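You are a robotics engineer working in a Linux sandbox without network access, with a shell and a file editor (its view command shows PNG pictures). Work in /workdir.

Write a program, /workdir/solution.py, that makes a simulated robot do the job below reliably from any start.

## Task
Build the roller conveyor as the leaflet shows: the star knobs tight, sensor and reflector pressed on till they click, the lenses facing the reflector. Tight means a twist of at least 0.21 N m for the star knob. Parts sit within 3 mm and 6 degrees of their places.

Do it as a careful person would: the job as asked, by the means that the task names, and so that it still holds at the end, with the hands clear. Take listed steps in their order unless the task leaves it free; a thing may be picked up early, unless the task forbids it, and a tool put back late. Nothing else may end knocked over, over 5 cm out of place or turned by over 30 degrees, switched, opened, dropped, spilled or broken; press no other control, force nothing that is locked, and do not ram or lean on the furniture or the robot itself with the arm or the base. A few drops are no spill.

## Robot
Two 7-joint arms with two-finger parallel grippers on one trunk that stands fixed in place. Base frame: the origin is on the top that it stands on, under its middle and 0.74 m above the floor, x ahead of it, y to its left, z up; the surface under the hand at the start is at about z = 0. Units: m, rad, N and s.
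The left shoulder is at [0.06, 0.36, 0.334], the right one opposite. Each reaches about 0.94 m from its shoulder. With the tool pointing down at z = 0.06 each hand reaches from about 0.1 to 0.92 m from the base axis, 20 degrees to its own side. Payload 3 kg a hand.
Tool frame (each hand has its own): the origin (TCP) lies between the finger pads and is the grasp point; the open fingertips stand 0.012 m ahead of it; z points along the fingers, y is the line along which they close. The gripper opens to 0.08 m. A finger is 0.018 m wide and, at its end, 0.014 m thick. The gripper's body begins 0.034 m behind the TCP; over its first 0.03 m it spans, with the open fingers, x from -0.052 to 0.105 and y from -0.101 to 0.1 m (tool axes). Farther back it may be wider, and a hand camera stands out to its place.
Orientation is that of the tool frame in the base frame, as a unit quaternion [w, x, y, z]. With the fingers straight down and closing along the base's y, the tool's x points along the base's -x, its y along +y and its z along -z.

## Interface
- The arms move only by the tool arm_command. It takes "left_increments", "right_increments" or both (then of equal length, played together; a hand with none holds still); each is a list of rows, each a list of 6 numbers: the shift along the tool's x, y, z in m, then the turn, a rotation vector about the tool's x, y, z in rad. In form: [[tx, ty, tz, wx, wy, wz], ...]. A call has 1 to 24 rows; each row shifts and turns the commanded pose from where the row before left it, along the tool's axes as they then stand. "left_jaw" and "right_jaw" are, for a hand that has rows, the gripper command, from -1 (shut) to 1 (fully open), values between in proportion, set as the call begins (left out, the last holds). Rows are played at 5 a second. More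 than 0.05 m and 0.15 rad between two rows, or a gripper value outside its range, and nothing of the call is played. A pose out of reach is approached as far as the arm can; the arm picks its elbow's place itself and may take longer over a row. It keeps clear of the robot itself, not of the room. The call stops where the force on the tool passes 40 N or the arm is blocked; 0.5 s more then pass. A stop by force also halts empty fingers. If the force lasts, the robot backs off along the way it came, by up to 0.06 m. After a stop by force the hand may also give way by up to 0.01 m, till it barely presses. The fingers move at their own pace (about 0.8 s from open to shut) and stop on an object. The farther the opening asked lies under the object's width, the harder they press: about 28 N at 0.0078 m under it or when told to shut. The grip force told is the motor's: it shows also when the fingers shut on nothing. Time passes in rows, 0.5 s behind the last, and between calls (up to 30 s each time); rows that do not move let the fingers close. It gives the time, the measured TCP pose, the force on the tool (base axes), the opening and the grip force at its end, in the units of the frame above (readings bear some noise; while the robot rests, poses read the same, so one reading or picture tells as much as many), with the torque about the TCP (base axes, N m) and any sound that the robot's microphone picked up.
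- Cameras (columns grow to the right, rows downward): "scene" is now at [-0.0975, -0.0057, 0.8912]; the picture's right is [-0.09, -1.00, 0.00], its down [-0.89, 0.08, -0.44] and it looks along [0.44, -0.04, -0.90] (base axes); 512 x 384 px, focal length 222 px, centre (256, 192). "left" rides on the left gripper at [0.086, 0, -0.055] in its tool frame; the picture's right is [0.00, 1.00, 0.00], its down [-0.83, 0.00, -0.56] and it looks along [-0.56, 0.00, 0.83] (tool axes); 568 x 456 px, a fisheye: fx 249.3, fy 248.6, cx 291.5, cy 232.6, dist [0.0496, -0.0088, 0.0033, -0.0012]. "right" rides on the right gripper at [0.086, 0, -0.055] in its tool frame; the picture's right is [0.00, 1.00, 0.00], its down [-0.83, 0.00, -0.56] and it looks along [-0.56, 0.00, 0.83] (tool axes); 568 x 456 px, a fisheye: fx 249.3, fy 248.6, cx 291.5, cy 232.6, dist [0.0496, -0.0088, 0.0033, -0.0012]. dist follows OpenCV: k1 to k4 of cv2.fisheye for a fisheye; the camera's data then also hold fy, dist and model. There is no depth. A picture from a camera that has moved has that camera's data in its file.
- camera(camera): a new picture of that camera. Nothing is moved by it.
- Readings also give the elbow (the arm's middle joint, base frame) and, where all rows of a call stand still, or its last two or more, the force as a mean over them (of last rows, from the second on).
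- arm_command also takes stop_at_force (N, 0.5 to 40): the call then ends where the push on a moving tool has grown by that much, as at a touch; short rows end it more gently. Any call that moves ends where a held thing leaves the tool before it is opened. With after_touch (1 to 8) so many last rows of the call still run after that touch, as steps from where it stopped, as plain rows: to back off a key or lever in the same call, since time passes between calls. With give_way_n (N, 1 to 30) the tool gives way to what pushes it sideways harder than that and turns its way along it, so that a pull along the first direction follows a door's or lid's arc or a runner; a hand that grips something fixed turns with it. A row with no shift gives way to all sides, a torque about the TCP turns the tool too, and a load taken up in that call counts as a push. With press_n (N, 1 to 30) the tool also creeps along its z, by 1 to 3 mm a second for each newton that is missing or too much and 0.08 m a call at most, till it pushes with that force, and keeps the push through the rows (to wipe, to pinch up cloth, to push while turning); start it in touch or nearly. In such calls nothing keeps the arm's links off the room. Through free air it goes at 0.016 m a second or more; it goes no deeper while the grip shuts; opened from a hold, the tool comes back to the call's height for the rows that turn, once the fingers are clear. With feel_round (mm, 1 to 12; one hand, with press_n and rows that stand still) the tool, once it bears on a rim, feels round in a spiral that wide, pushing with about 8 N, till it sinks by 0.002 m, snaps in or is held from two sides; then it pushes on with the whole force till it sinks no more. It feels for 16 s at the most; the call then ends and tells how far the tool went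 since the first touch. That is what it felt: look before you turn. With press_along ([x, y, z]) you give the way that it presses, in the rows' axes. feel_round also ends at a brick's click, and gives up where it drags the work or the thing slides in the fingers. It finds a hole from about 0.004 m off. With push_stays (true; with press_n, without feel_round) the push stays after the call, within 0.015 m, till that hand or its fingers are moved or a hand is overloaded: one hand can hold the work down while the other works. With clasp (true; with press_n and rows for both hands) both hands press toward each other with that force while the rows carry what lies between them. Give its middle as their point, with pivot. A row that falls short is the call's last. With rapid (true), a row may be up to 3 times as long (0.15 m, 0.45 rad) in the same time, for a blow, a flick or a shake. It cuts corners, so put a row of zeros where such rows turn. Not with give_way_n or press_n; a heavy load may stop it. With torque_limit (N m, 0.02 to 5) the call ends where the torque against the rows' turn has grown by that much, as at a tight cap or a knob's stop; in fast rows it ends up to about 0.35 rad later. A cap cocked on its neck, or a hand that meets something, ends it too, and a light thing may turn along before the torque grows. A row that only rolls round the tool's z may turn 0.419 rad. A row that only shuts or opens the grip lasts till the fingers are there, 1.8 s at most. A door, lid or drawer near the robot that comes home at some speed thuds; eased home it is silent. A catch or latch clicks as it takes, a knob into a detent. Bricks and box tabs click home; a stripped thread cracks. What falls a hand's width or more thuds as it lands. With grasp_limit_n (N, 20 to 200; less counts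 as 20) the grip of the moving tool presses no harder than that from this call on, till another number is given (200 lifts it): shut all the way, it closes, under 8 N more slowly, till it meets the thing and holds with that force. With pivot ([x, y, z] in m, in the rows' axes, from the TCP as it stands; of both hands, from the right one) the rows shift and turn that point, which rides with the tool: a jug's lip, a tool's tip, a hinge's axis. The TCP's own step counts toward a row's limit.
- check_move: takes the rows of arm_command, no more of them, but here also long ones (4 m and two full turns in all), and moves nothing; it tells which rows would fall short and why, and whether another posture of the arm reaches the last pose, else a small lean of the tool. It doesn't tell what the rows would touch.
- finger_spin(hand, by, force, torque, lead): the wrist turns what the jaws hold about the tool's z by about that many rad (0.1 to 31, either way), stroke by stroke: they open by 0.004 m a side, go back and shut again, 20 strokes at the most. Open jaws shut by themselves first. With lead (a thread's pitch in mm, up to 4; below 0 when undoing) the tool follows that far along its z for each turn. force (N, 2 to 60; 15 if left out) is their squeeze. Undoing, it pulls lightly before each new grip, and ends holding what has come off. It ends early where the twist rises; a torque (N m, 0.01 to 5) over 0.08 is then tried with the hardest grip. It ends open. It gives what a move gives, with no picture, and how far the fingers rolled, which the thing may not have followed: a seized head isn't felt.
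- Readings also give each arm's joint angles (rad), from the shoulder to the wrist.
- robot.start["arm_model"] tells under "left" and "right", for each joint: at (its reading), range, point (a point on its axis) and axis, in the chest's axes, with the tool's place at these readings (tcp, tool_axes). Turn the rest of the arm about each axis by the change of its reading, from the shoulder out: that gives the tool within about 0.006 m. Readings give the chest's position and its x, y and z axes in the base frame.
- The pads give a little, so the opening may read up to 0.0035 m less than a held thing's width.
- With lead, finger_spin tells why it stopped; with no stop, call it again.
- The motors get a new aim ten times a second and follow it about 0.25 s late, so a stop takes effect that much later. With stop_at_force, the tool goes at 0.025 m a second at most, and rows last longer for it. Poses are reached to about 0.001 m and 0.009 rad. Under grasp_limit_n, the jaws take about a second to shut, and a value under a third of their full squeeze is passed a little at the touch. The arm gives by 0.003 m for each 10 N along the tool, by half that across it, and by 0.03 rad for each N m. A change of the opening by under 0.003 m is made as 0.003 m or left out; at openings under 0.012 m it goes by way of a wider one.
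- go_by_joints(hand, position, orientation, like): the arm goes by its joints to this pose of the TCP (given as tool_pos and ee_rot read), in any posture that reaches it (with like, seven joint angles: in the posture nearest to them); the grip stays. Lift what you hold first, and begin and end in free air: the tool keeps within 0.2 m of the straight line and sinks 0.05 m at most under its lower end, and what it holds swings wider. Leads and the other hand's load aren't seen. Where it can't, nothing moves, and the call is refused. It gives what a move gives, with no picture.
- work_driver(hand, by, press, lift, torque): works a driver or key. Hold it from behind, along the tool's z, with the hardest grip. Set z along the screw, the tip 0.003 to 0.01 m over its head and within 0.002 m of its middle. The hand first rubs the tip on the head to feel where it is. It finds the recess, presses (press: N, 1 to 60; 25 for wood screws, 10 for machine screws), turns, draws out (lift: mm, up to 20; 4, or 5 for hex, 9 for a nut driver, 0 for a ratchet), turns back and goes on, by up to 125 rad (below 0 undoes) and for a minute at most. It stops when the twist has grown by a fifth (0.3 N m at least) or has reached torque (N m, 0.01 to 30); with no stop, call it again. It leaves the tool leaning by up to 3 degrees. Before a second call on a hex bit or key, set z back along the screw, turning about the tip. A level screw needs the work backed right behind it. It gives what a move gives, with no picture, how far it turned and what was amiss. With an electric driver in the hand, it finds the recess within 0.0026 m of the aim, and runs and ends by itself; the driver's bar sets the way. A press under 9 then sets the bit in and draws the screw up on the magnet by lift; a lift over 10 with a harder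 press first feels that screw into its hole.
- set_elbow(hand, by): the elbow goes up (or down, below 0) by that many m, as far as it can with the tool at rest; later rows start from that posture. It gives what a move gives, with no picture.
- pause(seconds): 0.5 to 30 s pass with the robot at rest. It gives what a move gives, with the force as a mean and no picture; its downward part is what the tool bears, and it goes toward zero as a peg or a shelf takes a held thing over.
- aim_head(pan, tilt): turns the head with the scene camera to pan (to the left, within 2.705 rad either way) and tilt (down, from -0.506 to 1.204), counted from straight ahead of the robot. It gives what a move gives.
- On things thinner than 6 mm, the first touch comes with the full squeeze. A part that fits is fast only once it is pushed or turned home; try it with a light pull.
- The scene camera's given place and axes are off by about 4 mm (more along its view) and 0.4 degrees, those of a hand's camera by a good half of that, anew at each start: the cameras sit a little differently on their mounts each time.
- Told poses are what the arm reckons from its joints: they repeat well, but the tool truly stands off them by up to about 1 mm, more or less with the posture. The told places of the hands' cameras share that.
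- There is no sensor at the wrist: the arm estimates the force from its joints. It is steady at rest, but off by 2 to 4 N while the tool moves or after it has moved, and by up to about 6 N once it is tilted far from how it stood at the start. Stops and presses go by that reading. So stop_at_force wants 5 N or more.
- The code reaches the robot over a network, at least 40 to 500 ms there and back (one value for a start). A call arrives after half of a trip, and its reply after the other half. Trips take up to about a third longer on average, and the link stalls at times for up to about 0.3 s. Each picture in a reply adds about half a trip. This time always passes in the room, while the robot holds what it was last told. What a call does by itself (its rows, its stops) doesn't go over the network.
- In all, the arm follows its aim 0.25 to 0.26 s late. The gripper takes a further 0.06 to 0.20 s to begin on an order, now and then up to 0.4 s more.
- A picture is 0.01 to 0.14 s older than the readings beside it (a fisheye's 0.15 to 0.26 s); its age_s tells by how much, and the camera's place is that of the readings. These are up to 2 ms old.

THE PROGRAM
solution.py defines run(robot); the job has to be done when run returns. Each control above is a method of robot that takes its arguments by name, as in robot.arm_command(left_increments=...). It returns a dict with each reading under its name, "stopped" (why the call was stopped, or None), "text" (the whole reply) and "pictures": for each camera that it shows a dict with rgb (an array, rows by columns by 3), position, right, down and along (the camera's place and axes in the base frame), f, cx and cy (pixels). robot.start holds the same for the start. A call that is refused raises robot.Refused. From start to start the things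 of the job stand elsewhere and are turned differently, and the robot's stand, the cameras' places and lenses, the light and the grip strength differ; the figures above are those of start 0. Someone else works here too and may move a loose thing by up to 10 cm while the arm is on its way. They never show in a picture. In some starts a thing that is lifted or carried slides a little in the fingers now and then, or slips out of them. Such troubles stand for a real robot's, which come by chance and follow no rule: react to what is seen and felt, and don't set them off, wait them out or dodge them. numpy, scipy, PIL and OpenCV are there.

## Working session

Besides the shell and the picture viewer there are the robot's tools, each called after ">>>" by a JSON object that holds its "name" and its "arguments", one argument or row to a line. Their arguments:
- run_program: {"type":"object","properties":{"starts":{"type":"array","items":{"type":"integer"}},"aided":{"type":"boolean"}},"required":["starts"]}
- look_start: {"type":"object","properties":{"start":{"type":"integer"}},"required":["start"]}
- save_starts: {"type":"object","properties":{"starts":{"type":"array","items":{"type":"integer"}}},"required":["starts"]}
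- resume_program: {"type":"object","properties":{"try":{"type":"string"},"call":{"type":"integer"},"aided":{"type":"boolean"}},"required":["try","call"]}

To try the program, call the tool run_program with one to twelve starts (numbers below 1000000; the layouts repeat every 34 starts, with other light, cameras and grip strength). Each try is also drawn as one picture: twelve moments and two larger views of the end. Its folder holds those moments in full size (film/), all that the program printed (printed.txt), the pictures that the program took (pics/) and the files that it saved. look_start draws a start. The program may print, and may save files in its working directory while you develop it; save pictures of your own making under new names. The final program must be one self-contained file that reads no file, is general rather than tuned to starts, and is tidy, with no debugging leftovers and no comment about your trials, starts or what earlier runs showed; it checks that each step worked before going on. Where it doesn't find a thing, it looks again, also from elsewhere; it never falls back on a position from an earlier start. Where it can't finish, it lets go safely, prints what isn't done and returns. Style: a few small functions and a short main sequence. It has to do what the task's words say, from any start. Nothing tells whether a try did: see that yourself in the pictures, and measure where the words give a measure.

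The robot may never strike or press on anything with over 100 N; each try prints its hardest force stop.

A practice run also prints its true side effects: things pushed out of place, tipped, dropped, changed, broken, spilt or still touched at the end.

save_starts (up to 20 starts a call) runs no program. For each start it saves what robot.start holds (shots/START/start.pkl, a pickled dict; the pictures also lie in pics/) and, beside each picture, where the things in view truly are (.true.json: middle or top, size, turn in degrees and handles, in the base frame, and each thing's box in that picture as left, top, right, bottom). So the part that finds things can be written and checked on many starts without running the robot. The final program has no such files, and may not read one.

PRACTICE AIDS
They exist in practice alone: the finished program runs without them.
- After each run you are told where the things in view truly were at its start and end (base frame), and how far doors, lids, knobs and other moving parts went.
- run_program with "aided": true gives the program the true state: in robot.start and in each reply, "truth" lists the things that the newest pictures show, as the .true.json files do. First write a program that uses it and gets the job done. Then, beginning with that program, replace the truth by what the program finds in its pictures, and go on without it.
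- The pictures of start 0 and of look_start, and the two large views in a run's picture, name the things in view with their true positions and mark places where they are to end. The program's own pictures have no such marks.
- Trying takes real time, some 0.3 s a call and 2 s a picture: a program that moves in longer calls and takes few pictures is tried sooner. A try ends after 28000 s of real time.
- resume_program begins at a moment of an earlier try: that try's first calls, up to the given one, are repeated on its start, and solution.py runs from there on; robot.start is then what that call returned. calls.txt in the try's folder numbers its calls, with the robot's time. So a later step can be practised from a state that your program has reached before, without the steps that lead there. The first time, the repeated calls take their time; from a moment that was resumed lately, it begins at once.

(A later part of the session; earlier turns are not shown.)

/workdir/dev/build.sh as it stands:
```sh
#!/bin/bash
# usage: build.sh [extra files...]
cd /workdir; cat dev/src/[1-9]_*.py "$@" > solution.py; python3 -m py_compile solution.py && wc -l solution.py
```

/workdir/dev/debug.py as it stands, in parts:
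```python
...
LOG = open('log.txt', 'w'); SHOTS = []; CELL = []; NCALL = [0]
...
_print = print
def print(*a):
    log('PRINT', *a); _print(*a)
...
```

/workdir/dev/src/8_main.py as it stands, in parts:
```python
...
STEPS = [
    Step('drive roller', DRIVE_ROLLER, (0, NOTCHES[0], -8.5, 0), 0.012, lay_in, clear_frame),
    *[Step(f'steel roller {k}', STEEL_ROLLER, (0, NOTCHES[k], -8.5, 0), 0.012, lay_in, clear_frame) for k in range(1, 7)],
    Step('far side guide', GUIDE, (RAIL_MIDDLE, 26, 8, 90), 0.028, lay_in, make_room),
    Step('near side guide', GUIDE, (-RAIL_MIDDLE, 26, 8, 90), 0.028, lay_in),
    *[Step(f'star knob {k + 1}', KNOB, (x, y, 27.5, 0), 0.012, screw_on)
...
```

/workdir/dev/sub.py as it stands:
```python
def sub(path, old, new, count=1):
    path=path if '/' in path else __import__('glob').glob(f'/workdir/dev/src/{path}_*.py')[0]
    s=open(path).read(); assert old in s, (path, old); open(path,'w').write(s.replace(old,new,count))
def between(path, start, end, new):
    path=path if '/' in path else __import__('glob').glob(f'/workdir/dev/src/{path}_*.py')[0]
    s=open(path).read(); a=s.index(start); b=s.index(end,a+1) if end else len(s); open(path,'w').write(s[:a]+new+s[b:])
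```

>>> {"name": "run_program", "arguments": {
  "starts": [5,25,16,9],
  "aided": true
}}

```text
start 5: the program crashed; ended at 2 s after 1 calls; force stops 0; side effects: none; picture: runs/017_start5/film.png
truly, at the start (base frame, m): drive roller middle [0.441, 0.267, 0.02], turned -97.0 degrees; steel roller middle [0.395, 0.273, 0.02], turned -97.0 degrees; steel roller middle [0.487, 0.262, 0.02], turned -97.0 degrees; steel roller middle [0.532, 0.256, 0.02], turned -97.0 degrees; steel roller middle [0.358, -0.399, 0.02], turned -90.0 degrees; steel roller middle [0.404, -0.399, 0.02], turned -90.0 degrees; steel roller middle [0.45, -0.399, 0.02], turned -90.0 degrees; side guide middle [0.189, -0.065, 0.008], turned -78.0 degrees; side guide middle [0.275, -0.07, 0.008], turned -88.0 degrees; end stop middle [0.206, -0.314, 0.023], turned 6.0 degrees; star knob middle [0.176, 0.193, 0.012], turned -112.0 degrees; star knob middle [0.257, -0.256, 0.012], turned -75.0 degrees; star knob middle [0.278, 0.201, 0.012], turned -61.0 degrees; star knob middle [0.284, -0.336, 0.012], turned -68.0 degrees; light sensor middle [0.281, -0.403, 0.018], turned -104.0 degrees; reflector middle [0.214, 0.283, 0.018], turned -83.0 degrees
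truly, at the end (base frame, m): drive roller middle [0.441, 0.267, 0.02], turned -97.0 degrees; steel roller middle [0.395, 0.273, 0.02], turned -97.0 degrees; steel roller middle [0.487, 0.262, 0.02], turned -97.0 degrees; steel roller middle [0.532, 0.256, 0.02], turned -97.0 degrees; steel roller middle [0.358, -0.399, 0.02], turned -90.0 degrees; steel roller middle [0.404, -0.399, 0.02], turned -90.0 degrees; steel roller middle [0.45, -0.399, 0.02], turned -90.0 degrees; side guide middle [0.189, -0.065, 0.008], turned -78.0 degrees; side guide middle [0.275, -0.07, 0.008], turned -88.0 degrees; end stop middle [0.206, -0.314, 0.023], turned 6.0 degrees; star knob middle [0.176, 0.193, 0.012], turned -112.0 degrees; star knob middle [0.257, -0.256, 0.012], turned -75.0 degrees; star knob middle [0.278, 0.201, 0.012], turned -61.0 degrees; star knob middle [0.284, -0.336, 0.012], turned -68.0 degrees; light sensor middle [0.281, -0.403, 0.018], turned -104.0 degrees; reflector middle [0.214, 0.283, 0.018], turned -83.0 degrees
Traceback (most recent call last):
  File "solution.py", line 1438, in run
    _run(robot)
    ~~~~^^^^^^^
  File "solution.py", line 1330, in run
    survey(cell)
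    ~~~~~~^^^^^^
  File "solution.py", line 862, in survey
    arm.move(at_height(arm.aim, 0.38), pointing_down(0.42, arm.side * 0.42, 0.38))
    ~~~~~~~~^^^^^^^^^^^^^^^^^^^^^^^^^^^^^^^^^^^^^^^^^^^^^^^^^^^^^^^^^^^^^^^^^^^^^^
  File "solution.py", line 654, in move
    reply = self.command(goals, **options)
  File "solution.py", line 639, in command
    reply = self.cell.do('arm_command', **{f'{self.name}_increments': rows[first:first + 24]}, **options)
  File "solution.py", line 1369, in _d
    log(control, side, len(kw.get(side + '_increments', [])), opts, np.array(r[side + '_tool_pos']) * 1000, 'F', np.array(r[side + '_force']), 'T', r[side + '_ft_torque'][2], 'w', r[side + '_width'], (r['stopped'] or '').replace('; the commanded pose now lies on the row\'s line, as far along as the tool got', ''), extra or '')
    ~~~^^^^^^^^^^^^^^^^^^^^^^^^^^^^^^^^^^^^^^^^^^^^^^^^^^^^^^^^^^^^^^^^^^^^^^^^^^^^^^^^^^^^^^^^^^^^^^^^^^^^^^^^^^^^^^^^^^^^^^^^^^^^^^^^^^^^^^^^^^^^^^^^^^^^^^^^^^^^^^^^^^^^^^^^^^^^^^^^^^^^^^^^^^^^^^^^^^^^^^^^^^^^^^^^^^^^^^^^^^^^^^^^^^^^^^^^^^^^^^^^^^^^^^^^^^^^^^^^^^^^^^^^^^^^^^^^^^^^^^^^^^^^^^^^^^^^^^^^^^^^^^^^^^^^^^^^^^^^^^^^^
  File "solution.py", line 1346, in log
    print(f'[{t:6.1f} #{NCALL[0]}]', *a, file=LOG, flush=True)
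    ~~~~~^^^^^^^^^^^^^^^^^^^^^^^^^^^^^^^^^^^^^^^^^^^^^^^^^^^^^
TypeError: print() got an unexpected keyword argument 'file'

During handling of the above exception, another exception occurred:

Traceback (most recent call last):
  File "solution.py", line 1440, in run
    log(traceback.format_exc()); print(traceback.format_exc()[-600:])
    ~~~^^^^^^^^^^^^^^^^^^^^^^^^
  File "solution.py", line 1346, in log
    print(f'[{t:6.1f} #{NCALL[0]}]', *a, file=LOG, flush=True)
    ~~~~~^^^^^^^^^^^^^^^^^^^^^^^^^^^^^^^^^^^^^^^^^^^^^^^^^^^^^
TypeError: print() got an unexpected keyword argument 'file'

start 25: the program crashed; ended at 2 s after 1 calls; force stops 0; side effects: none; picture: runs/017_start25/film.png
truly, at the start (base frame, m): drive roller middle [0.441, 0.396, 0.02], turned -75.0 degrees; steel roller middle [0.397, 0.384, 0.02], turned -75.0 degrees; steel roller middle [0.485, 0.408, 0.02], turned -75.0 degrees; steel roller middle [0.53, 0.42, 0.02], turned -75.0 degrees; steel roller middle [0.42, -0.334, 0.02], turned -62.0 degrees; steel roller middle [0.461, -0.312, 0.02], turned -62.0 degrees; steel roller middle [0.502, -0.291, 0.02], turned -62.0 degrees; side guide middle [0.193, 0.097, 0.008], turned -88.0 degrees; side guide middle [0.252, 0.021, 0.008], turned -89.0 degrees; end stop middle [0.165, -0.226, 0.023], turned 36.0 degrees; star knob middle [0.17, 0.291, 0.012], turned -109.0 degrees; star knob middle [0.291, -0.179, 0.012], turned -115.0 degrees; star knob middle [0.301, 0.315, 0.012], turned -65.0 degrees; star knob middle [0.269, -0.233, 0.012], turned -99.0 degrees; light sensor middle [0.293, -0.301, 0.018], turned -109.0 degrees; reflector middle [0.229, 0.293, 0.018], turned -66.0 degrees
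truly, at the end (base frame, m): drive roller middle [0.441, 0.396, 0.02], turned -75.0 degrees; steel roller middle [0.397, 0.384, 0.02], turned -75.0 degrees; steel roller middle [0.485, 0.408, 0.02], turned -75.0 degrees; steel roller middle [0.53, 0.42, 0.02], turned -75.0 degrees; steel roller middle [0.42, -0.334, 0.02], turned -62.0 degrees; steel roller middle [0.461, -0.312, 0.02], turned -62.0 degrees; steel roller middle [0.502, -0.291, 0.02], turned -62.0 degrees; side guide middle [0.193, 0.097, 0.008], turned -88.0 degrees; side guide middle [0.252, 0.021, 0.008], turned -89.0 degrees; end stop middle [0.165, -0.226, 0.023], turned 36.0 degrees; star knob middle [0.17, 0.291, 0.012], turned -109.0 degrees; star knob middle [0.291, -0.179, 0.012], turned -115.0 degrees; star knob middle [0.301, 0.315, 0.012], turned -65.0 degrees; star knob middle [0.269, -0.233, 0.012], turned -99.0 degrees; light sensor middle [0.293, -0.301, 0.018], turned -109.0 degrees; reflector middle [0.229, 0.293, 0.018], turned -66.0 degrees
Traceback (most recent call last):
  File "solution.py", line 1438, in run
    _run(robot)
    ~~~~^^^^^^^
  File "solution.py", line 1330, in run
    survey(cell)
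    ~~~~~~^^^^^^
  File "solution.py", line 862, in survey
    arm.move(at_height(arm.aim, 0.38), pointing_down(0.42, arm.side * 0.42, 0.38))
    ~~~~~~~~^^^^^^^^^^^^^^^^^^^^^^^^^^^^^^^^^^^^^^^^^^^^^^^^^^^^^^^^^^^^^^^^^^^^^^
  File "solution.py", line 654, in move
    reply = self.command(goals, **options)
  File "solution.py", line 639, in command
    reply = self.cell.do('arm_command', **{f'{self.name}_increments': rows[first:first + 24]}, **options)
  File "solution.py", line 1369, in _d
    log(control, side, len(kw.get(side + '_increments', [])), opts, np.array(r[side + '_tool_pos']) * 1000, 'F', np.array(r[side + '_force']), 'T', r[side + '_ft_torque'][2], 'w', r[side + '_width'], (r['stopped'] or '').replace('; the commanded pose now lies on the row\'s line, as far along as the tool got', ''), extra or '')
    ~~~^^^^^^^^^^^^^^^^^^^^^^^^^^^^^^^^^^^^^^^^^^^^^^^^^^^^^^^^^^^^^^^^^^^^^^^^^^^^^^^^^^^^^^^^^^^^^^^^^^^^^^^^^^^^^^^^^^^^^^^^^^^^^^^^^^^^^^^^^^^^^^^^^^^^^^^^^^^^^^^^^^^^^^^^^^^^^^^^^^^^^^^^^^^^^^^^^^^^^^^^^^^^^^^^^^^^^^^^^^^^^^^^^^^^^^^^^^^^^^^^^^^^^^^^^^^^^^^^^^^^^^^^^^^^^^^^^^^^^^^^^^^^^^^^^^^^^^^^^^^^^^^^^^^^^^^^^^^^^^^^^
  File "solution.py", line 1346, in log
    print(f'[{t:6.1f} #{NCALL[0]}]', *a, file=LOG, flush=True)
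    ~~~~~^^^^^^^^^^^^^^^^^^^^^^^^^^^^^^^^^^^^^^^^^^^^^^^^^^^^^
TypeError: print() got an unexpected keyword argument 'file'

During handling of the above exception, another exception occurred:

Traceback (most recent call last):
  File "solution.py", line 1440, in run
    log(traceback.format_exc()); print(traceback.format_exc()[-600:])
    ~~~^^^^^^^^^^^^^^^^^^^^^^^^
  File "solution.py", line 1346, in log
    print(f'[{t:6.1f} #{NCALL[0]}]', *a, file=LOG, flush=True)
    ~~~~~^^^^^^^^^^^^^^^^^^^^^^^^^^^^^^^^^^^^^^^^^^^^^^^^^^^^^
TypeError: print() got an unexpected keyword argument 'file'

start 16: the program crashed; ended at 2 s after 1 calls; force stops 0; side effects: none; picture: runs/017_start16/film.png
truly, at the start (base frame, m): drive roller middle [0.491, 0.412, 0.02], turned -112.0 degrees; steel roller middle [0.448, 0.429, 0.02], turned -112.0 degrees; steel roller middle [0.534, 0.395, 0.02], turned -112.0 degrees; steel roller middle [0.577, 0.378, 0.02], turned -112.0 degrees; steel roller middle [0.487, -0.287, 0.02], turned -95.0 degrees; steel roller middle [0.533, -0.291, 0.02], turned -95.0 degrees; steel roller middle [0.579, -0.295, 0.02], turned -95.0 degrees; side guide middle [0.165, 0.055, 0.008], turned -103.0 degrees; side guide middle [0.238, 0.092, 0.008], turned -90.0 degrees; end stop middle [0.23, -0.269, 0.023], turned 15.0 degrees; star knob middle [0.239, 0.315, 0.012], turned -99.0 degrees; star knob middle [0.381, -0.177, 0.012], turned -84.0 degrees; star knob middle [0.347, 0.323, 0.012], turned -115.0 degrees; star knob middle [0.2, -0.132, 0.012], turned -64.0 degrees; light sensor middle [0.396, -0.29, 0.018], turned -81.0 degrees; reflector middle [0.261, 0.406, 0.018], turned -72.0 degrees
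truly, at the end (base frame, m): drive roller middle [0.491, 0.412, 0.02], turned -112.0 degrees; steel roller middle [0.448, 0.429, 0.02], turned -112.0 degrees; steel roller middle [0.534, 0.395, 0.02], turned -112.0 degrees; steel roller middle [0.577, 0.378, 0.02], turned -112.0 degrees; steel roller middle [0.487, -0.287, 0.02], turned -95.0 degrees; steel roller middle [0.533, -0.291, 0.02], turned -95.0 degrees; steel roller middle [0.579, -0.295, 0.02], turned -95.0 degrees; side guide middle [0.165, 0.055, 0.008], turned -103.0 degrees; side guide middle [0.238, 0.092, 0.008], turned -90.0 degrees; end stop middle [0.23, -0.269, 0.023], turned 15.0 degrees; star knob middle [0.239, 0.315, 0.012], turned -99.0 degrees; star knob middle [0.381, -0.177, 0.012], turned -84.0 degrees; star knob middle [0.347, 0.323, 0.012], turned -115.0 degrees; star knob middle [0.2, -0.132, 0.012], turned -64.0 degrees; light sensor middle [0.396, -0.29, 0.018], turned -81.0 degrees; reflector middle [0.261, 0.406, 0.018], turned -72.0 degrees
Traceback (most recent call last):
  File "solution.py", line 1438, in run
    _run(robot)
    ~~~~^^^^^^^
  File "solution.py", line 1330, in run
    survey(cell)
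    ~~~~~~^^^^^^
  File "solution.py", line 862, in survey
    arm.move(at_height(arm.aim, 0.38), pointing_down(0.42, arm.side * 0.42, 0.38))
    ~~~~~~~~^^^^^^^^^^^^^^^^^^^^^^^^^^^^^^^^^^^^^^^^^^^^^^^^^^^^^^^^^^^^^^^^^^^^^^
  File "solution.py", line 654, in move
    reply = self.command(goals, **options)
  File "solution.py", line 639, in command
    reply = self.cell.do('arm_command', **{f'{self.name}_increments': rows[first:first + 24]}, **options)
  File "solution.py", line 1369, in _d
    log(control, side, len(kw.get(side + '_increments', [])), opts, np.array(r[side + '_tool_pos']) * 1000, 'F', np.array(r[side + '_force']), 'T', r[side + '_ft_torque'][2], 'w', r[side + '_width'], (r['stopped'] or '').replace('; the commanded pose now lies on the row\'s line, as far along as the tool got', ''), extra or '')
    ~~~^^^^^^^^^^^^^^^^^^^^^^^^^^^^^^^^^^^^^^^^^^^^^^^^^^^^^^^^^^^^^^^^^^^^^^^^^^^^^^^^^^^^^^^^^^^^^^^^^^^^^^^^^^^^^^^^^^^^^^^^^^^^^^^^^^^^^^^^^^^^^^^^^^^^^^^^^^^^^^^^^^^^^^^^^^^^^^^^^^^^^^^^^^^^^^^^^^^^^^^^^^^^^^^^^^^^^^^^^^^^^^^^^^^^^^^^^^^^^^^^^^^^^^^^^^^^^^^^^^^^^^^^^^^^^^^^^^^^^^^^^^^^^^^^^^^^^^^^^^^^^^^^^^^^^^^^^^^^^^^^^
  File "solution.py", line 1346, in log
    print(f'[{t:6.1f} #{NCALL[0]}]', *a, file=LOG, flush=True)
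    ~~~~~^^^^^^^^^^^^^^^^^^^^^^^^^^^^^^^^^^^^^^^^^^^^^^^^^^^^^
TypeError: print() got an unexpected keyword argument 'file'

During handling of the above exception, another exception occurred:

Traceback (most recent call last):
  File "solution.py", line 1440, in run
    log(traceback.format_exc()); print(traceback.format_exc()[-600:])
    ~~~^^^^^^^^^^^^^^^^^^^^^^^^
  File "solution.py", line 1346, in log
    print(f'[{t:6.1f} #{NCALL[0]}]', *a, file=LOG, flush=True)
    ~~~~~^^^^^^^^^^^^^^^^^^^^^^^^^^^^^^^^^^^^^^^^^^^^^^^^^^^^^
TypeError: print() got an unexpected keyword argument 'file'

start 9: the program crashed; ended at 2 s after 1 calls; force stops 0; side effects: none; picture: runs/017_start9/film.png
truly, at the start (base frame, m): drive roller middle [0.424, 0.298, 0.02], turned -77.0 degrees; steel roller middle [0.379, 0.288, 0.02], turned -77.0 degrees; steel roller middle [0.469, 0.308, 0.02], turned -77.0 degrees; steel roller middle [0.514, 0.318, 0.02], turned -77.0 degrees; steel roller middle [0.349, -0.324, 0.02], turned -89.0 degrees; steel roller middle [0.395, -0.323, 0.02], turned -89.0 degrees; steel roller middle [0.441, -0.322, 0.02], turned -89.0 degrees; side guide middle [0.208, -0.064, 0.008], turned -93.0 degrees; side guide middle [0.286, -0.03, 0.008], turned -94.0 degrees; end stop middle [0.153, -0.226, 0.023], turned 3.0 degrees; star knob middle [0.217, 0.131, 0.012], turned -118.0 degrees; star knob middle [0.274, -0.225, 0.012], turned -56.0 degrees; star knob middle [0.381, 0.039, 0.012], turned -97.0 degrees; star knob middle [0.226, -0.313, 0.012], turned -70.0 degrees; light sensor middle [0.279, -0.443, 0.018], turned -126.0 degrees; reflector middle [0.188, 0.271, 0.018], turned -120.0 degrees
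truly, at the end (base frame, m): drive roller middle [0.424, 0.298, 0.02], turned -77.0 degrees; steel roller middle [0.379, 0.288, 0.02], turned -77.0 degrees; steel roller middle [0.469, 0.308, 0.02], turned -77.0 degrees; steel roller middle [0.514, 0.318, 0.02], turned -77.0 degrees; steel roller middle [0.349, -0.324, 0.02], turned -89.0 degrees; steel roller middle [0.395, -0.323, 0.02], turned -89.0 degrees; steel roller middle [0.441, -0.322, 0.02], turned -89.0 degrees; side guide middle [0.208, -0.064, 0.008], turned -93.0 degrees; side guide middle [0.286, -0.03, 0.008], turned -94.0 degrees; end stop middle [0.153, -0.226, 0.023], turned 3.0 degrees; star knob middle [0.217, 0.131, 0.012], turned -118.0 degrees; star knob middle [0.274, -0.225, 0.012], turned -56.0 degrees; star knob middle [0.381, 0.039, 0.012], turned -97.0 degrees; star knob middle [0.226, -0.313, 0.012], turned -70.0 degrees; light sensor middle [0.279, -0.443, 0.018], turned -126.0 degrees; reflector middle [0.188, 0.271, 0.018], turned -120.0 degrees
Traceback (most recent call last):
  File "solution.py", line 1438, in run
    _run(robot)
    ~~~~^^^^^^^
  File "solution.py", line 1330, in run
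    survey(cell)
    ~~~~~~^^^^^^
  File "solution.py", line 862, in survey
    arm.move(at_height(arm.aim, 0.38), pointing_down(0.42, arm.side * 0.42, 0.38))
    ~~~~~~~~^^^^^^^^^^^^^^^^^^^^^^^^^^^^^^^^^^^^^^^^^^^^^^^^^^^^^^^^^^^^^^^^^^^^^^
  File "solution.py", line 654, in move
    reply = self.command(goals, **options)
  File "solution.py", line 639, in command
    reply = self.cell.do('arm_command', **{f'{self.name}_increments': rows[first:first + 24]}, **options)
  File "solution.py", line 1369, in _d
    log(control, side, len(kw.get(side + '_increments', [])), opts, np.array(r[side + '_tool_pos']) * 1000, 'F', np.array(r[side + '_force']), 'T', r[side + '_ft_torque'][2], 'w', r[side + '_width'], (r['stopped'] or '').replace('; the commanded pose now lies on the row\'s line, as far along as the tool got', ''), extra or '')
    ~~~^^^^^^^^^^^^^^^^^^^^^^^^^^^^^^^^^^^^^^^^^^^^^^^^^^^^^^^^^^^^^^^^^^^^^^^^^^^^^^^^^^^^^^^^^^^^^^^^^^^^^^^^^^^^^^^^^^^^^^^^^^^^^^^^^^^^^^^^^^^^^^^^^^^^^^^^^^^^^^^^^^^^^^^^^^^^^^^^^^^^^^^^^^^^^^^^^^^^^^^^^^^^^^^^^^^^^^^^^^^^^^^^^^^^^^^^^^^^^^^^^^^^^^^^^^^^^^^^^^^^^^^^^^^^^^^^^^^^^^^^^^^^^^^^^^^^^^^^^^^^^^^^^^^^^^^^^^^^^^^^^
  File "solution.py", line 1346, in log
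    print(f'[{t:6.1f} #{NCALL[0]}]', *a, file=LOG, flush=True)
    ~~~~~^^^^^^^^^^^^^^^^^^^^^^^^^^^^^^^^^^^^^^^^^^^^^^^^^^^^^
TypeError: print() got an unexpected keyword argument 'file'

During handling of the above exception, another exception occurred:

Traceback (most recent call last):
  File "solution.py", line 1440, in run
    log(traceback.format_exc()); print(traceback.format_exc()[-600:])
    ~~~^^^^^^^^^^^^^^^^^^^^^^^^
  File "solution.py", line 1346, in log
    print(f'[{t:6.1f} #{NCALL[0]}]', *a, file=LOG, flush=True)
    ~~~~~^^^^^^^^^^^^^^^^^^^^^^^^^^^^^^^^^^^^^^^^^^^^^^^^^^^^^
TypeError: print() got an unexpected keyword argument 'file'
```

```bash
cd /workdir; PYTHONPATH=dev python3 - <<'E'
from sub import *
sub('dev/debug.py',"    print(f'[{t:6.1f} #{NCALL[0]}]', *a, file=LOG, flush=True)","    _print(f'[{t:6.1f} #{NCALL[0]}]', *a, file=LOG, flush=True)")
sub('dev/debug.py',"print(traceback.format_exc()[-600:])","_print(traceback.format_exc()[-300:])")
E
cat > /tmp/m.py <<'E'

STEPS[1:] = []
E
dev/build.sh /tmp/m.py dev/debug.py
```

```text
1444 solution.py
```

>>> {"name": "run_program", "arguments": {
  "starts": [8],
  "aided": true
}}

```text
start 8: the program ran to its end; ended at 109 s after 66 calls; force stops 0; side effects: none; picture: runs/018_start8/film.png
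truly, at the start (base frame, m): drive roller middle [0.514, 0.389, 0.02], turned -105.0 degrees; steel roller middle [0.47, 0.401, 0.02], turned -105.0 degrees; steel roller middle [0.559, 0.378, 0.02], turned -105.0 degrees; steel roller middle [0.603, 0.366, 0.02], turned -105.0 degrees; steel roller middle [0.483, -0.258, 0.02], turned -120.0 degrees; steel roller middle [0.523, -0.281, 0.02], turned -120.0 degrees; steel roller middle [0.563, -0.304, 0.02], turned -120.0 degrees; side guide middle [0.191, 0.095, 0.008], turned -77.0 degrees; side guide middle [0.261, 0.047, 0.008], turned -90.0 degrees; end stop middle [0.212, -0.228, 0.023], turned -3.0 degrees; star knob middle [0.346, 0.339, 0.012], turned -113.0 degrees; star knob middle [0.307, -0.153, 0.012], turned -88.0 degrees; star knob middle [0.274, 0.262, 0.012], turned -90.0 degrees; star knob middle [0.395, -0.197, 0.012], turned -94.0 degrees; light sensor middle [0.397, -0.347, 0.018], turned -116.0 degrees; reflector middle [0.287, 0.433, 0.018], turned -63.0 degrees
truly, at the end (base frame, m): drive roller middle [0.407, 0.213, 0.052], turned 0.0 degrees; steel roller middle [0.47, 0.401, 0.02], turned -105.0 degrees; steel roller middle [0.558, 0.378, 0.02], turned -105.0 degrees; steel roller middle [0.603, 0.366, 0.02], turned -105.0 degrees; steel roller middle [0.483, -0.258, 0.02], turned -120.0 degrees; steel roller middle [0.523, -0.281, 0.02], turned -120.0 degrees; steel roller middle [0.563, -0.304, 0.02], turned -120.0 degrees; side guide middle [0.191, 0.095, 0.008], turned -77.0 degrees; side guide middle [0.261, 0.047, 0.008], turned -90.0 degrees; end stop middle [0.212, -0.228, 0.023], turned -3.0 degrees; star knob middle [0.346, 0.339, 0.012], turned -113.0 degrees; star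 knob middle [0.307, -0.153, 0.012], turned -88.0 degrees; star knob middle [0.274, 0.262, 0.012], turned -90.0 degrees; star knob middle [0.395, -0.197, 0.012], turned -94.0 degrees; light sensor middle [0.397, -0.347, 0.018], turned -116.0 degrees; reflector middle [0.287, 0.433, 0.018], turned -63.0 degrees
```

```bash
cd /workdir; grep fit runs/018_start8/log.txt | cut -c1-170; dev/build.sh dev/debug.py
```

```text
[  85.9 #49]    fit drive roller [11] [-2.1  -0.21 -0.38][-0.03 -0.44 -0.04] 0.60 ERR [ 0.3 -0.4 -0.2] yaw 0.4 tilt 0.7/0
[  87.7 #51]    fit drive roller [12] [ 0.36 -0.12 -0.22][ 0.   -0.19 -0.33] 0.57 ERR [ 0.7 -0.5 -0.5] yaw 0.1 tilt 0.8/0
[  87.7 #51]    fit drive roller [11, 12] [-0.28  0.05 -0.52][-0.02  0.08 -0.  ] 0.58 ERR [ 0.4 -0.4 -1. ] yaw 0.1 tilt 0.8/0
[  93.1 #55]    fit drive roller [13] [ 0.11 -0.24  0.02][ 0.   -0.01 -0.08] 0.39 ERR [ 0.1 -0.5 -1.6] yaw -0.0 tilt 0.7/1
[  93.1 #55]    fit drive roller [13] [ 0.68 -0.37  1.71][-0.02 -0.09  0.06] 0.60 ERR [ 0.7 -0.6  0.1] yaw 0.1 tilt 0.8/1
[  98.1 #58]    fit drive roller [14] [-0.02 -0.03 -0.01][-0.    0.01 -0.02] 0.60 ERR [-0.1 -0.1  0.3] yaw -0.2 tilt 0.3/1
[  98.1 #58]    fit drive roller [14] [-0.14 -0.03 -0.29][-0.03  0.06 -0.  ] 0.61 ERR [-0.2 -0.1  0. ] yaw -0.2 tilt 0.3/1
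[  98.1 #58]    fit frame [14] [0.01 0.21 0.49][-0.03 -0.05  0.01] 0.65 
[ 100.0 #60]    fit drive roller [15] [-0.01 -0.01 -0.01][-0.    0.01  0.01] 0.62 ERR [ 0.1 -0.8 -0.1] yaw -0.2 tilt 0.3/1
[ 100.0 #60]    fit drive roller [15] [-0.11 -0.01 -0.07][-0.03  0.22  0.01] 0.63 ERR [ 0.  -0.8 -0.2] yaw -0.2 tilt 0.5/1
[ 100.0 #60]    fit frame [15] [0.06 0.28 0.65][-0.09 -0.11  0.05] 0.63 
[ 105.6 #64]    fit drive roller [16] [ 1.94  0.06 -0.13][ 0.01 -0.   -0.08] 0.85 ERR [ 2.   0.1 -0.9] yaw 0.1 tilt 0.0/0
[ 105.6 #64]    fit drive roller [16] [-0.65  0.41 -2.4 ][ 0.51 -1.19 -0.02] 0.82 ERR [-0.5  0.1 -1.4] yaw 0.1 tilt 1.1/0
1442 solution.py
```

>>> {"name": "run_program", "arguments": {
  "starts": [5,25,16,9],
  "aided": true
}}

```text
start 5: the program ran to its end; ended at 704 s after 433 calls; force stops 1, the hardest at 42 N; side effects: none; picture: runs/019_start5/film.png
truly, at the start (base frame, m): drive roller middle [0.441, 0.267, 0.02], turned -97.0 degrees; steel roller middle [0.395, 0.273, 0.02], turned -97.0 degrees; steel roller middle [0.487, 0.262, 0.02], turned -97.0 degrees; steel roller middle [0.532, 0.256, 0.02], turned -97.0 degrees; steel roller middle [0.358, -0.399, 0.02], turned -90.0 degrees; steel roller middle [0.404, -0.399, 0.02], turned -90.0 degrees; steel roller middle [0.45, -0.399, 0.02], turned -90.0 degrees; side guide middle [0.189, -0.065, 0.008], turned -78.0 degrees; side guide middle [0.275, -0.07, 0.008], turned -88.0 degrees; end stop middle [0.206, -0.314, 0.023], turned 6.0 degrees; star knob middle [0.176, 0.193, 0.012], turned -112.0 degrees; star knob middle [0.257, -0.256, 0.012], turned -75.0 degrees; star knob middle [0.278, 0.201, 0.012], turned -61.0 degrees; star knob middle [0.284, -0.336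, 0.012], turned -68.0 degrees; light sensor middle [0.281, -0.403, 0.018], turned -104.0 degrees; reflector middle [0.214, 0.283, 0.018], turned -83.0 degrees
truly, at the end (base frame, m): drive roller middle [0.407, 0.113, 0.052], turned 180.0 degrees; steel roller middle [0.407, 0.065, 0.052], turned 0.0 degrees; steel roller middle [0.407, 0.017, 0.052], turned -180.0 degrees; steel roller middle [0.406, -0.031, 0.052], turned 0.0 degrees; steel roller middle [0.406, -0.175, 0.052], turned 0.0 degrees; steel roller middle [0.408, -0.126, 0.052], turned 0.0 degrees; steel roller middle [0.408, -0.079, 0.052], turned 0.0 degrees; side guide middle [0.484, -0.03, 0.068], turned 90.0 degrees; side guide middle [0.331, -0.03, 0.068], turned -90.0 degrees; end stop middle [0.206, -0.314, 0.023], turned 6.0 degrees; star knob middle [0.483, 0.089, 0.091], turned 96.0 degrees; star knob middle [0.502, 0.403, 0.012], turned 1.0 degrees; star knob middle [0.278, 0.201, 0.012], turned -61.0 degrees; star knob middle [0.279, -0.337, 0.012], turned -78.0 degrees; light sensor middle [0.281, -0.403, 0.018], turned -104.0 degrees; reflector middle [0.214, 0.283, 0.018], turned -83.0 degrees
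steel roller 6: the right hand was held up: stopped in row 4 (right hand): the held thing left the tool; the commanded pose is now the measured one
star knob 1: the right hand was held up: None
star knob 1: the left hand was held up: stopped in row 1 (left hand): the force on the tool changed by as much as was asked; the commanded pose now lies on the row's line, as far along as the tool got
star knob 1: the left hand was held up: stopped in row 1 (left hand): the force on the tool changed by as much as was asked; the commanded pose now lies on the row's line, as far along as the tool got
star knob 1: the left hand was held up: stopped in row 21 (left hand): the force on the tool passed its limit at 42 N (the readings are from after the stop); the commanded pose is now the measured one
Stopped: gave up on the star knob 1. Not done: star knob 1, star knob 2, star knob 3, star knob 4, light sensor, reflector, end stop.

start 25: the program ran to its end; ended at 948 s after 504 calls; force stops 1, the hardest at 40 N; side effects: none; picture: runs/019_start25/film.png
truly, at the start (base frame, m): drive roller middle [0.441, 0.396, 0.02], turned -75.0 degrees; steel roller middle [0.397, 0.384, 0.02], turned -75.0 degrees; steel roller middle [0.485, 0.408, 0.02], turned -75.0 degrees; steel roller middle [0.53, 0.42, 0.02], turned -75.0 degrees; steel roller middle [0.42, -0.334, 0.02], turned -62.0 degrees; steel roller middle [0.461, -0.312, 0.02], turned -62.0 degrees; steel roller middle [0.502, -0.291, 0.02], turned -62.0 degrees; side guide middle [0.193, 0.097, 0.008], turned -88.0 degrees; side guide middle [0.252, 0.021, 0.008], turned -89.0 degrees; end stop middle [0.165, -0.226, 0.023], turned 36.0 degrees; star knob middle [0.17, 0.291, 0.012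], turned -109.0 degrees; star knob middle [0.291, -0.179, 0.012], turned -115.0 degrees; star knob middle [0.301, 0.315, 0.012], turned -65.0 degrees; star knob middle [0.269, -0.233, 0.012], turned -99.0 degrees; light sensor middle [0.293, -0.301, 0.018], turned -109.0 degrees; reflector middle [0.229, 0.293, 0.018], turned -66.0 degrees
truly, at the end (base frame, m): drive roller middle [0.408, 0.213, 0.052], turned 0.0 degrees; steel roller middle [0.408, 0.165, 0.052], turned 0.0 degrees; steel roller middle [0.407, 0.117, 0.052], turned 0.0 degrees; steel roller middle [0.407, 0.069, 0.052], turned -180.0 degrees; steel roller middle [0.407, -0.075, 0.052], turned 0.0 degrees; steel roller middle [0.407, -0.027, 0.052], turned 0.0 degrees; steel roller middle [0.408, 0.021, 0.052], turned -180.0 degrees; side guide middle [0.331, 0.069, 0.068], turned 90.0 degrees; side guide middle [0.483, 0.069, 0.068], turned -90.0 degrees; end stop middle [0.165, -0.226, 0.023], turned 36.0 degrees; star knob middle [0.321, 0.49, 0.012], turned 60.0 degrees; star knob middle [0.301, 0.315, 0.012], turned -65.0 degrees; star knob middle [0.483, 0.189, 0.088], turned -178.0 degrees; light sensor middle [0.293, -0.301, 0.018], turned -109.0 degrees; roller holder middle [0.463, 0.402, 0.011], turned -74.0 degrees
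far side guide: the side guide is no longer where it was
star knob 1: the left hand was held up: None
star knob 1: the left hand was held up: stopped in row 1 (left hand): the force on the tool changed by as much as was asked; the commanded pose now lies on the row's line, as far along as the tool got
star knob 1: the left hand was held up: stopped in row 1 (left hand): the force on the tool changed by as much as was asked; the commanded pose now lies on the row's line, as far along as the tool got
star knob 1: the left hand was held up: stopped in row 1 (left hand): the force on the tool changed by as much as was asked; the commanded pose now lies on the row's line, as far along as the tool got
Stopped: gave up on the star knob 1. Not done: star knob 1, star knob 2, star knob 3, star knob 4, light sensor, reflector, end stop.

start 16: the program ran to its end; ended at 1022 s after 533 calls; force stops 0; side effects: none; picture: runs/019_start16/film.png
truly, at the start (base frame, m): drive roller middle [0.491, 0.412, 0.02], turned -112.0 degrees; steel roller middle [0.448, 0.429, 0.02], turned -112.0 degrees; steel roller middle [0.534, 0.395, 0.02], turned -112.0 degrees; steel roller middle [0.577, 0.378, 0.02], turned -112.0 degrees; steel roller middle [0.487, -0.287, 0.02], turned -95.0 degrees; steel roller middle [0.533, -0.291, 0.02], turned -95.0 degrees; steel roller middle [0.579, -0.295, 0.02], turned -95.0 degrees; side guide middle [0.165, 0.055, 0.008], turned -103.0 degrees; side guide middle [0.238, 0.092, 0.008], turned -90.0 degrees; end stop middle [0.23, -0.269, 0.023], turned 15.0 degrees; star knob middle [0.239, 0.315, 0.012], turned -99.0 degrees; star knob middle [0.381, -0.177, 0.012], turned -84.0 degrees; star knob middle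 [0.347, 0.323, 0.012], turned -115.0 degrees; star knob middle [0.2, -0.132, 0.012], turned -64.0 degrees; light sensor middle [0.396, -0.29, 0.018], turned -81.0 degrees; reflector middle [0.261, 0.406, 0.018], turned -72.0 degrees
truly, at the end (base frame, m): drive roller middle [0.408, 0.213, 0.052], turned 180.0 degrees; steel roller middle [0.407, -0.027, 0.052], turned 0.0 degrees; steel roller middle [0.408, 0.165, 0.052], turned 0.0 degrees; steel roller middle [0.407, 0.117, 0.052], turned 0.0 degrees; steel roller middle [0.407, 0.069, 0.052], turned 0.0 degrees; steel roller middle [0.407, 0.021, 0.052], turned 0.0 degrees; steel roller middle [0.407, -0.075, 0.052], turned 0.0 degrees; side guide middle [0.484, 0.068, 0.068], turned 90.0 degrees; side guide middle [0.331, 0.068, 0.068], turned -90.0 degrees; end stop middle [0.23, -0.269, 0.023], turned 15.0 degrees; star knob middle [0.239, 0.315, 0.012], turned -99.0 degrees; star knob middle [0.381, -0.177, 0.012], turned -84.0 degrees; star knob middle [0.38, 0.43, 0.012], turned -60.0 degrees; star knob middle [0.483, 0.189, 0.093], turned 120.0 degrees; light sensor middle [0.396, -0.29, 0.018], turned -81.0 degrees; roller holder middle [0.511, 0.404, 0.011], turned -112.0 degrees
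steel roller 1: the left hand was held up: stopped in row 5 (left hand): the held thing left the tool; the commanded pose is now the measured one
steel roller 1: the steel roller is no longer where it was
steel roller 1: the steel roller is no longer where it was
steel roller 5: the right hand was held up: stopped in row 4 (right hand): the held thing left the tool; the commanded pose is now the measured one
star knob 1: the left hand was held up: None
star knob 1: the left hand was held up: stopped in row 1 (left hand): the force on the tool changed by as much as was asked; the commanded pose now lies on the row's line, as far along as the tool got
star knob 1: the star knob is no longer where it was
star knob 1: the left hand was held up: stopped in row 1 (left hand): the force on the tool changed by as much as was asked; the commanded pose now lies on the row's line, as far along as the tool got
Stopped: gave up on the star knob 1. Not done: star knob 1, star knob 2, star knob 3, star knob 4, light sensor, reflector, end stop.

start 9: the program ran to its end; ended at 758 s after 452 calls; force stops 2, the hardest at 43 N; side effects: none; picture: runs/019_start9/film.png
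truly, at the start (base frame, m): drive roller middle [0.424, 0.298, 0.02], turned -77.0 degrees; steel roller middle [0.379, 0.288, 0.02], turned -77.0 degrees; steel roller middle [0.469, 0.308, 0.02], turned -77.0 degrees; steel roller middle [0.514, 0.318, 0.02], turned -77.0 degrees; steel roller middle [0.349, -0.324, 0.02], turned -89.0 degrees; steel roller middle [0.395, -0.323, 0.02], turned -89.0 degrees; steel roller middle [0.441, -0.322, 0.02], turned -89.0 degrees; side guide middle [0.208, -0.064, 0.008], turned -93.0 degrees; side guide middle [0.286, -0.03, 0.008], turned -94.0 degrees; end stop middle [0.153, -0.226, 0.023], turned 3.0 degrees; star knob middle [0.217, 0.131, 0.012], turned -118.0 degrees; star knob middle [0.274, -0.225, 0.012], turned -56.0 degrees; star knob middle [0.381, 0.039, 0.012], turned -97.0 degrees; star knob middle [0.226, -0.313, 0.012], turned -70.0 degrees; light sensor middle [0.279, -0.443, 0.018], turned -126.0 degrees; reflector middle [0.188, 0.271, 0.018], turned -120.0 degrees
truly, at the end (base frame, m): steel roller middle [0.408, 0.017, 0.052], turned 180.0 degrees; steel roller middle [0.407, -0.031, 0.052], turned -180.0 degrees; steel roller middle [0.407, -0.175, 0.052], turned 180.0 degrees; steel roller middle [0.408, -0.127, 0.052], turned -180.0 degrees; steel roller middle [0.408, -0.079, 0.052], turned -180.0 degrees; side guide middle [0.483, -0.032, 0.068], turned -90.0 degrees; side guide middle [0.331, -0.03, 0.068], turned 90.0 degrees; end stop middle [0.153, -0.226, 0.023], turned 3.0 degrees; star knob middle [0.201, 0.066, 0.012], turned 121.0 degrees; star knob middle [0.226, -0.313, 0.012], turned -70.0 degrees; light sensor middle [0.279, -0.443, 0.018], turned -126.0 degrees
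star knob 1: the right hand was held up: None
star knob 1: the left hand was held up: stopped in row 1 (left hand): the force on the tool changed by as much as was asked; the commanded pose now lies on the row's line, as far along as the tool got
star knob 1: the right hand was held up: None
star knob 1: the left hand was held up: stopped in row 5 (left hand): the force on the tool passed its limit at 43 N (the readings are from after the stop); the commanded pose is now the measured one
Stopped: gave up on the star knob 1. Not done: star knob 1, star knob 2, star knob 3, star knob 4, light sensor, reflector, end stop.
```

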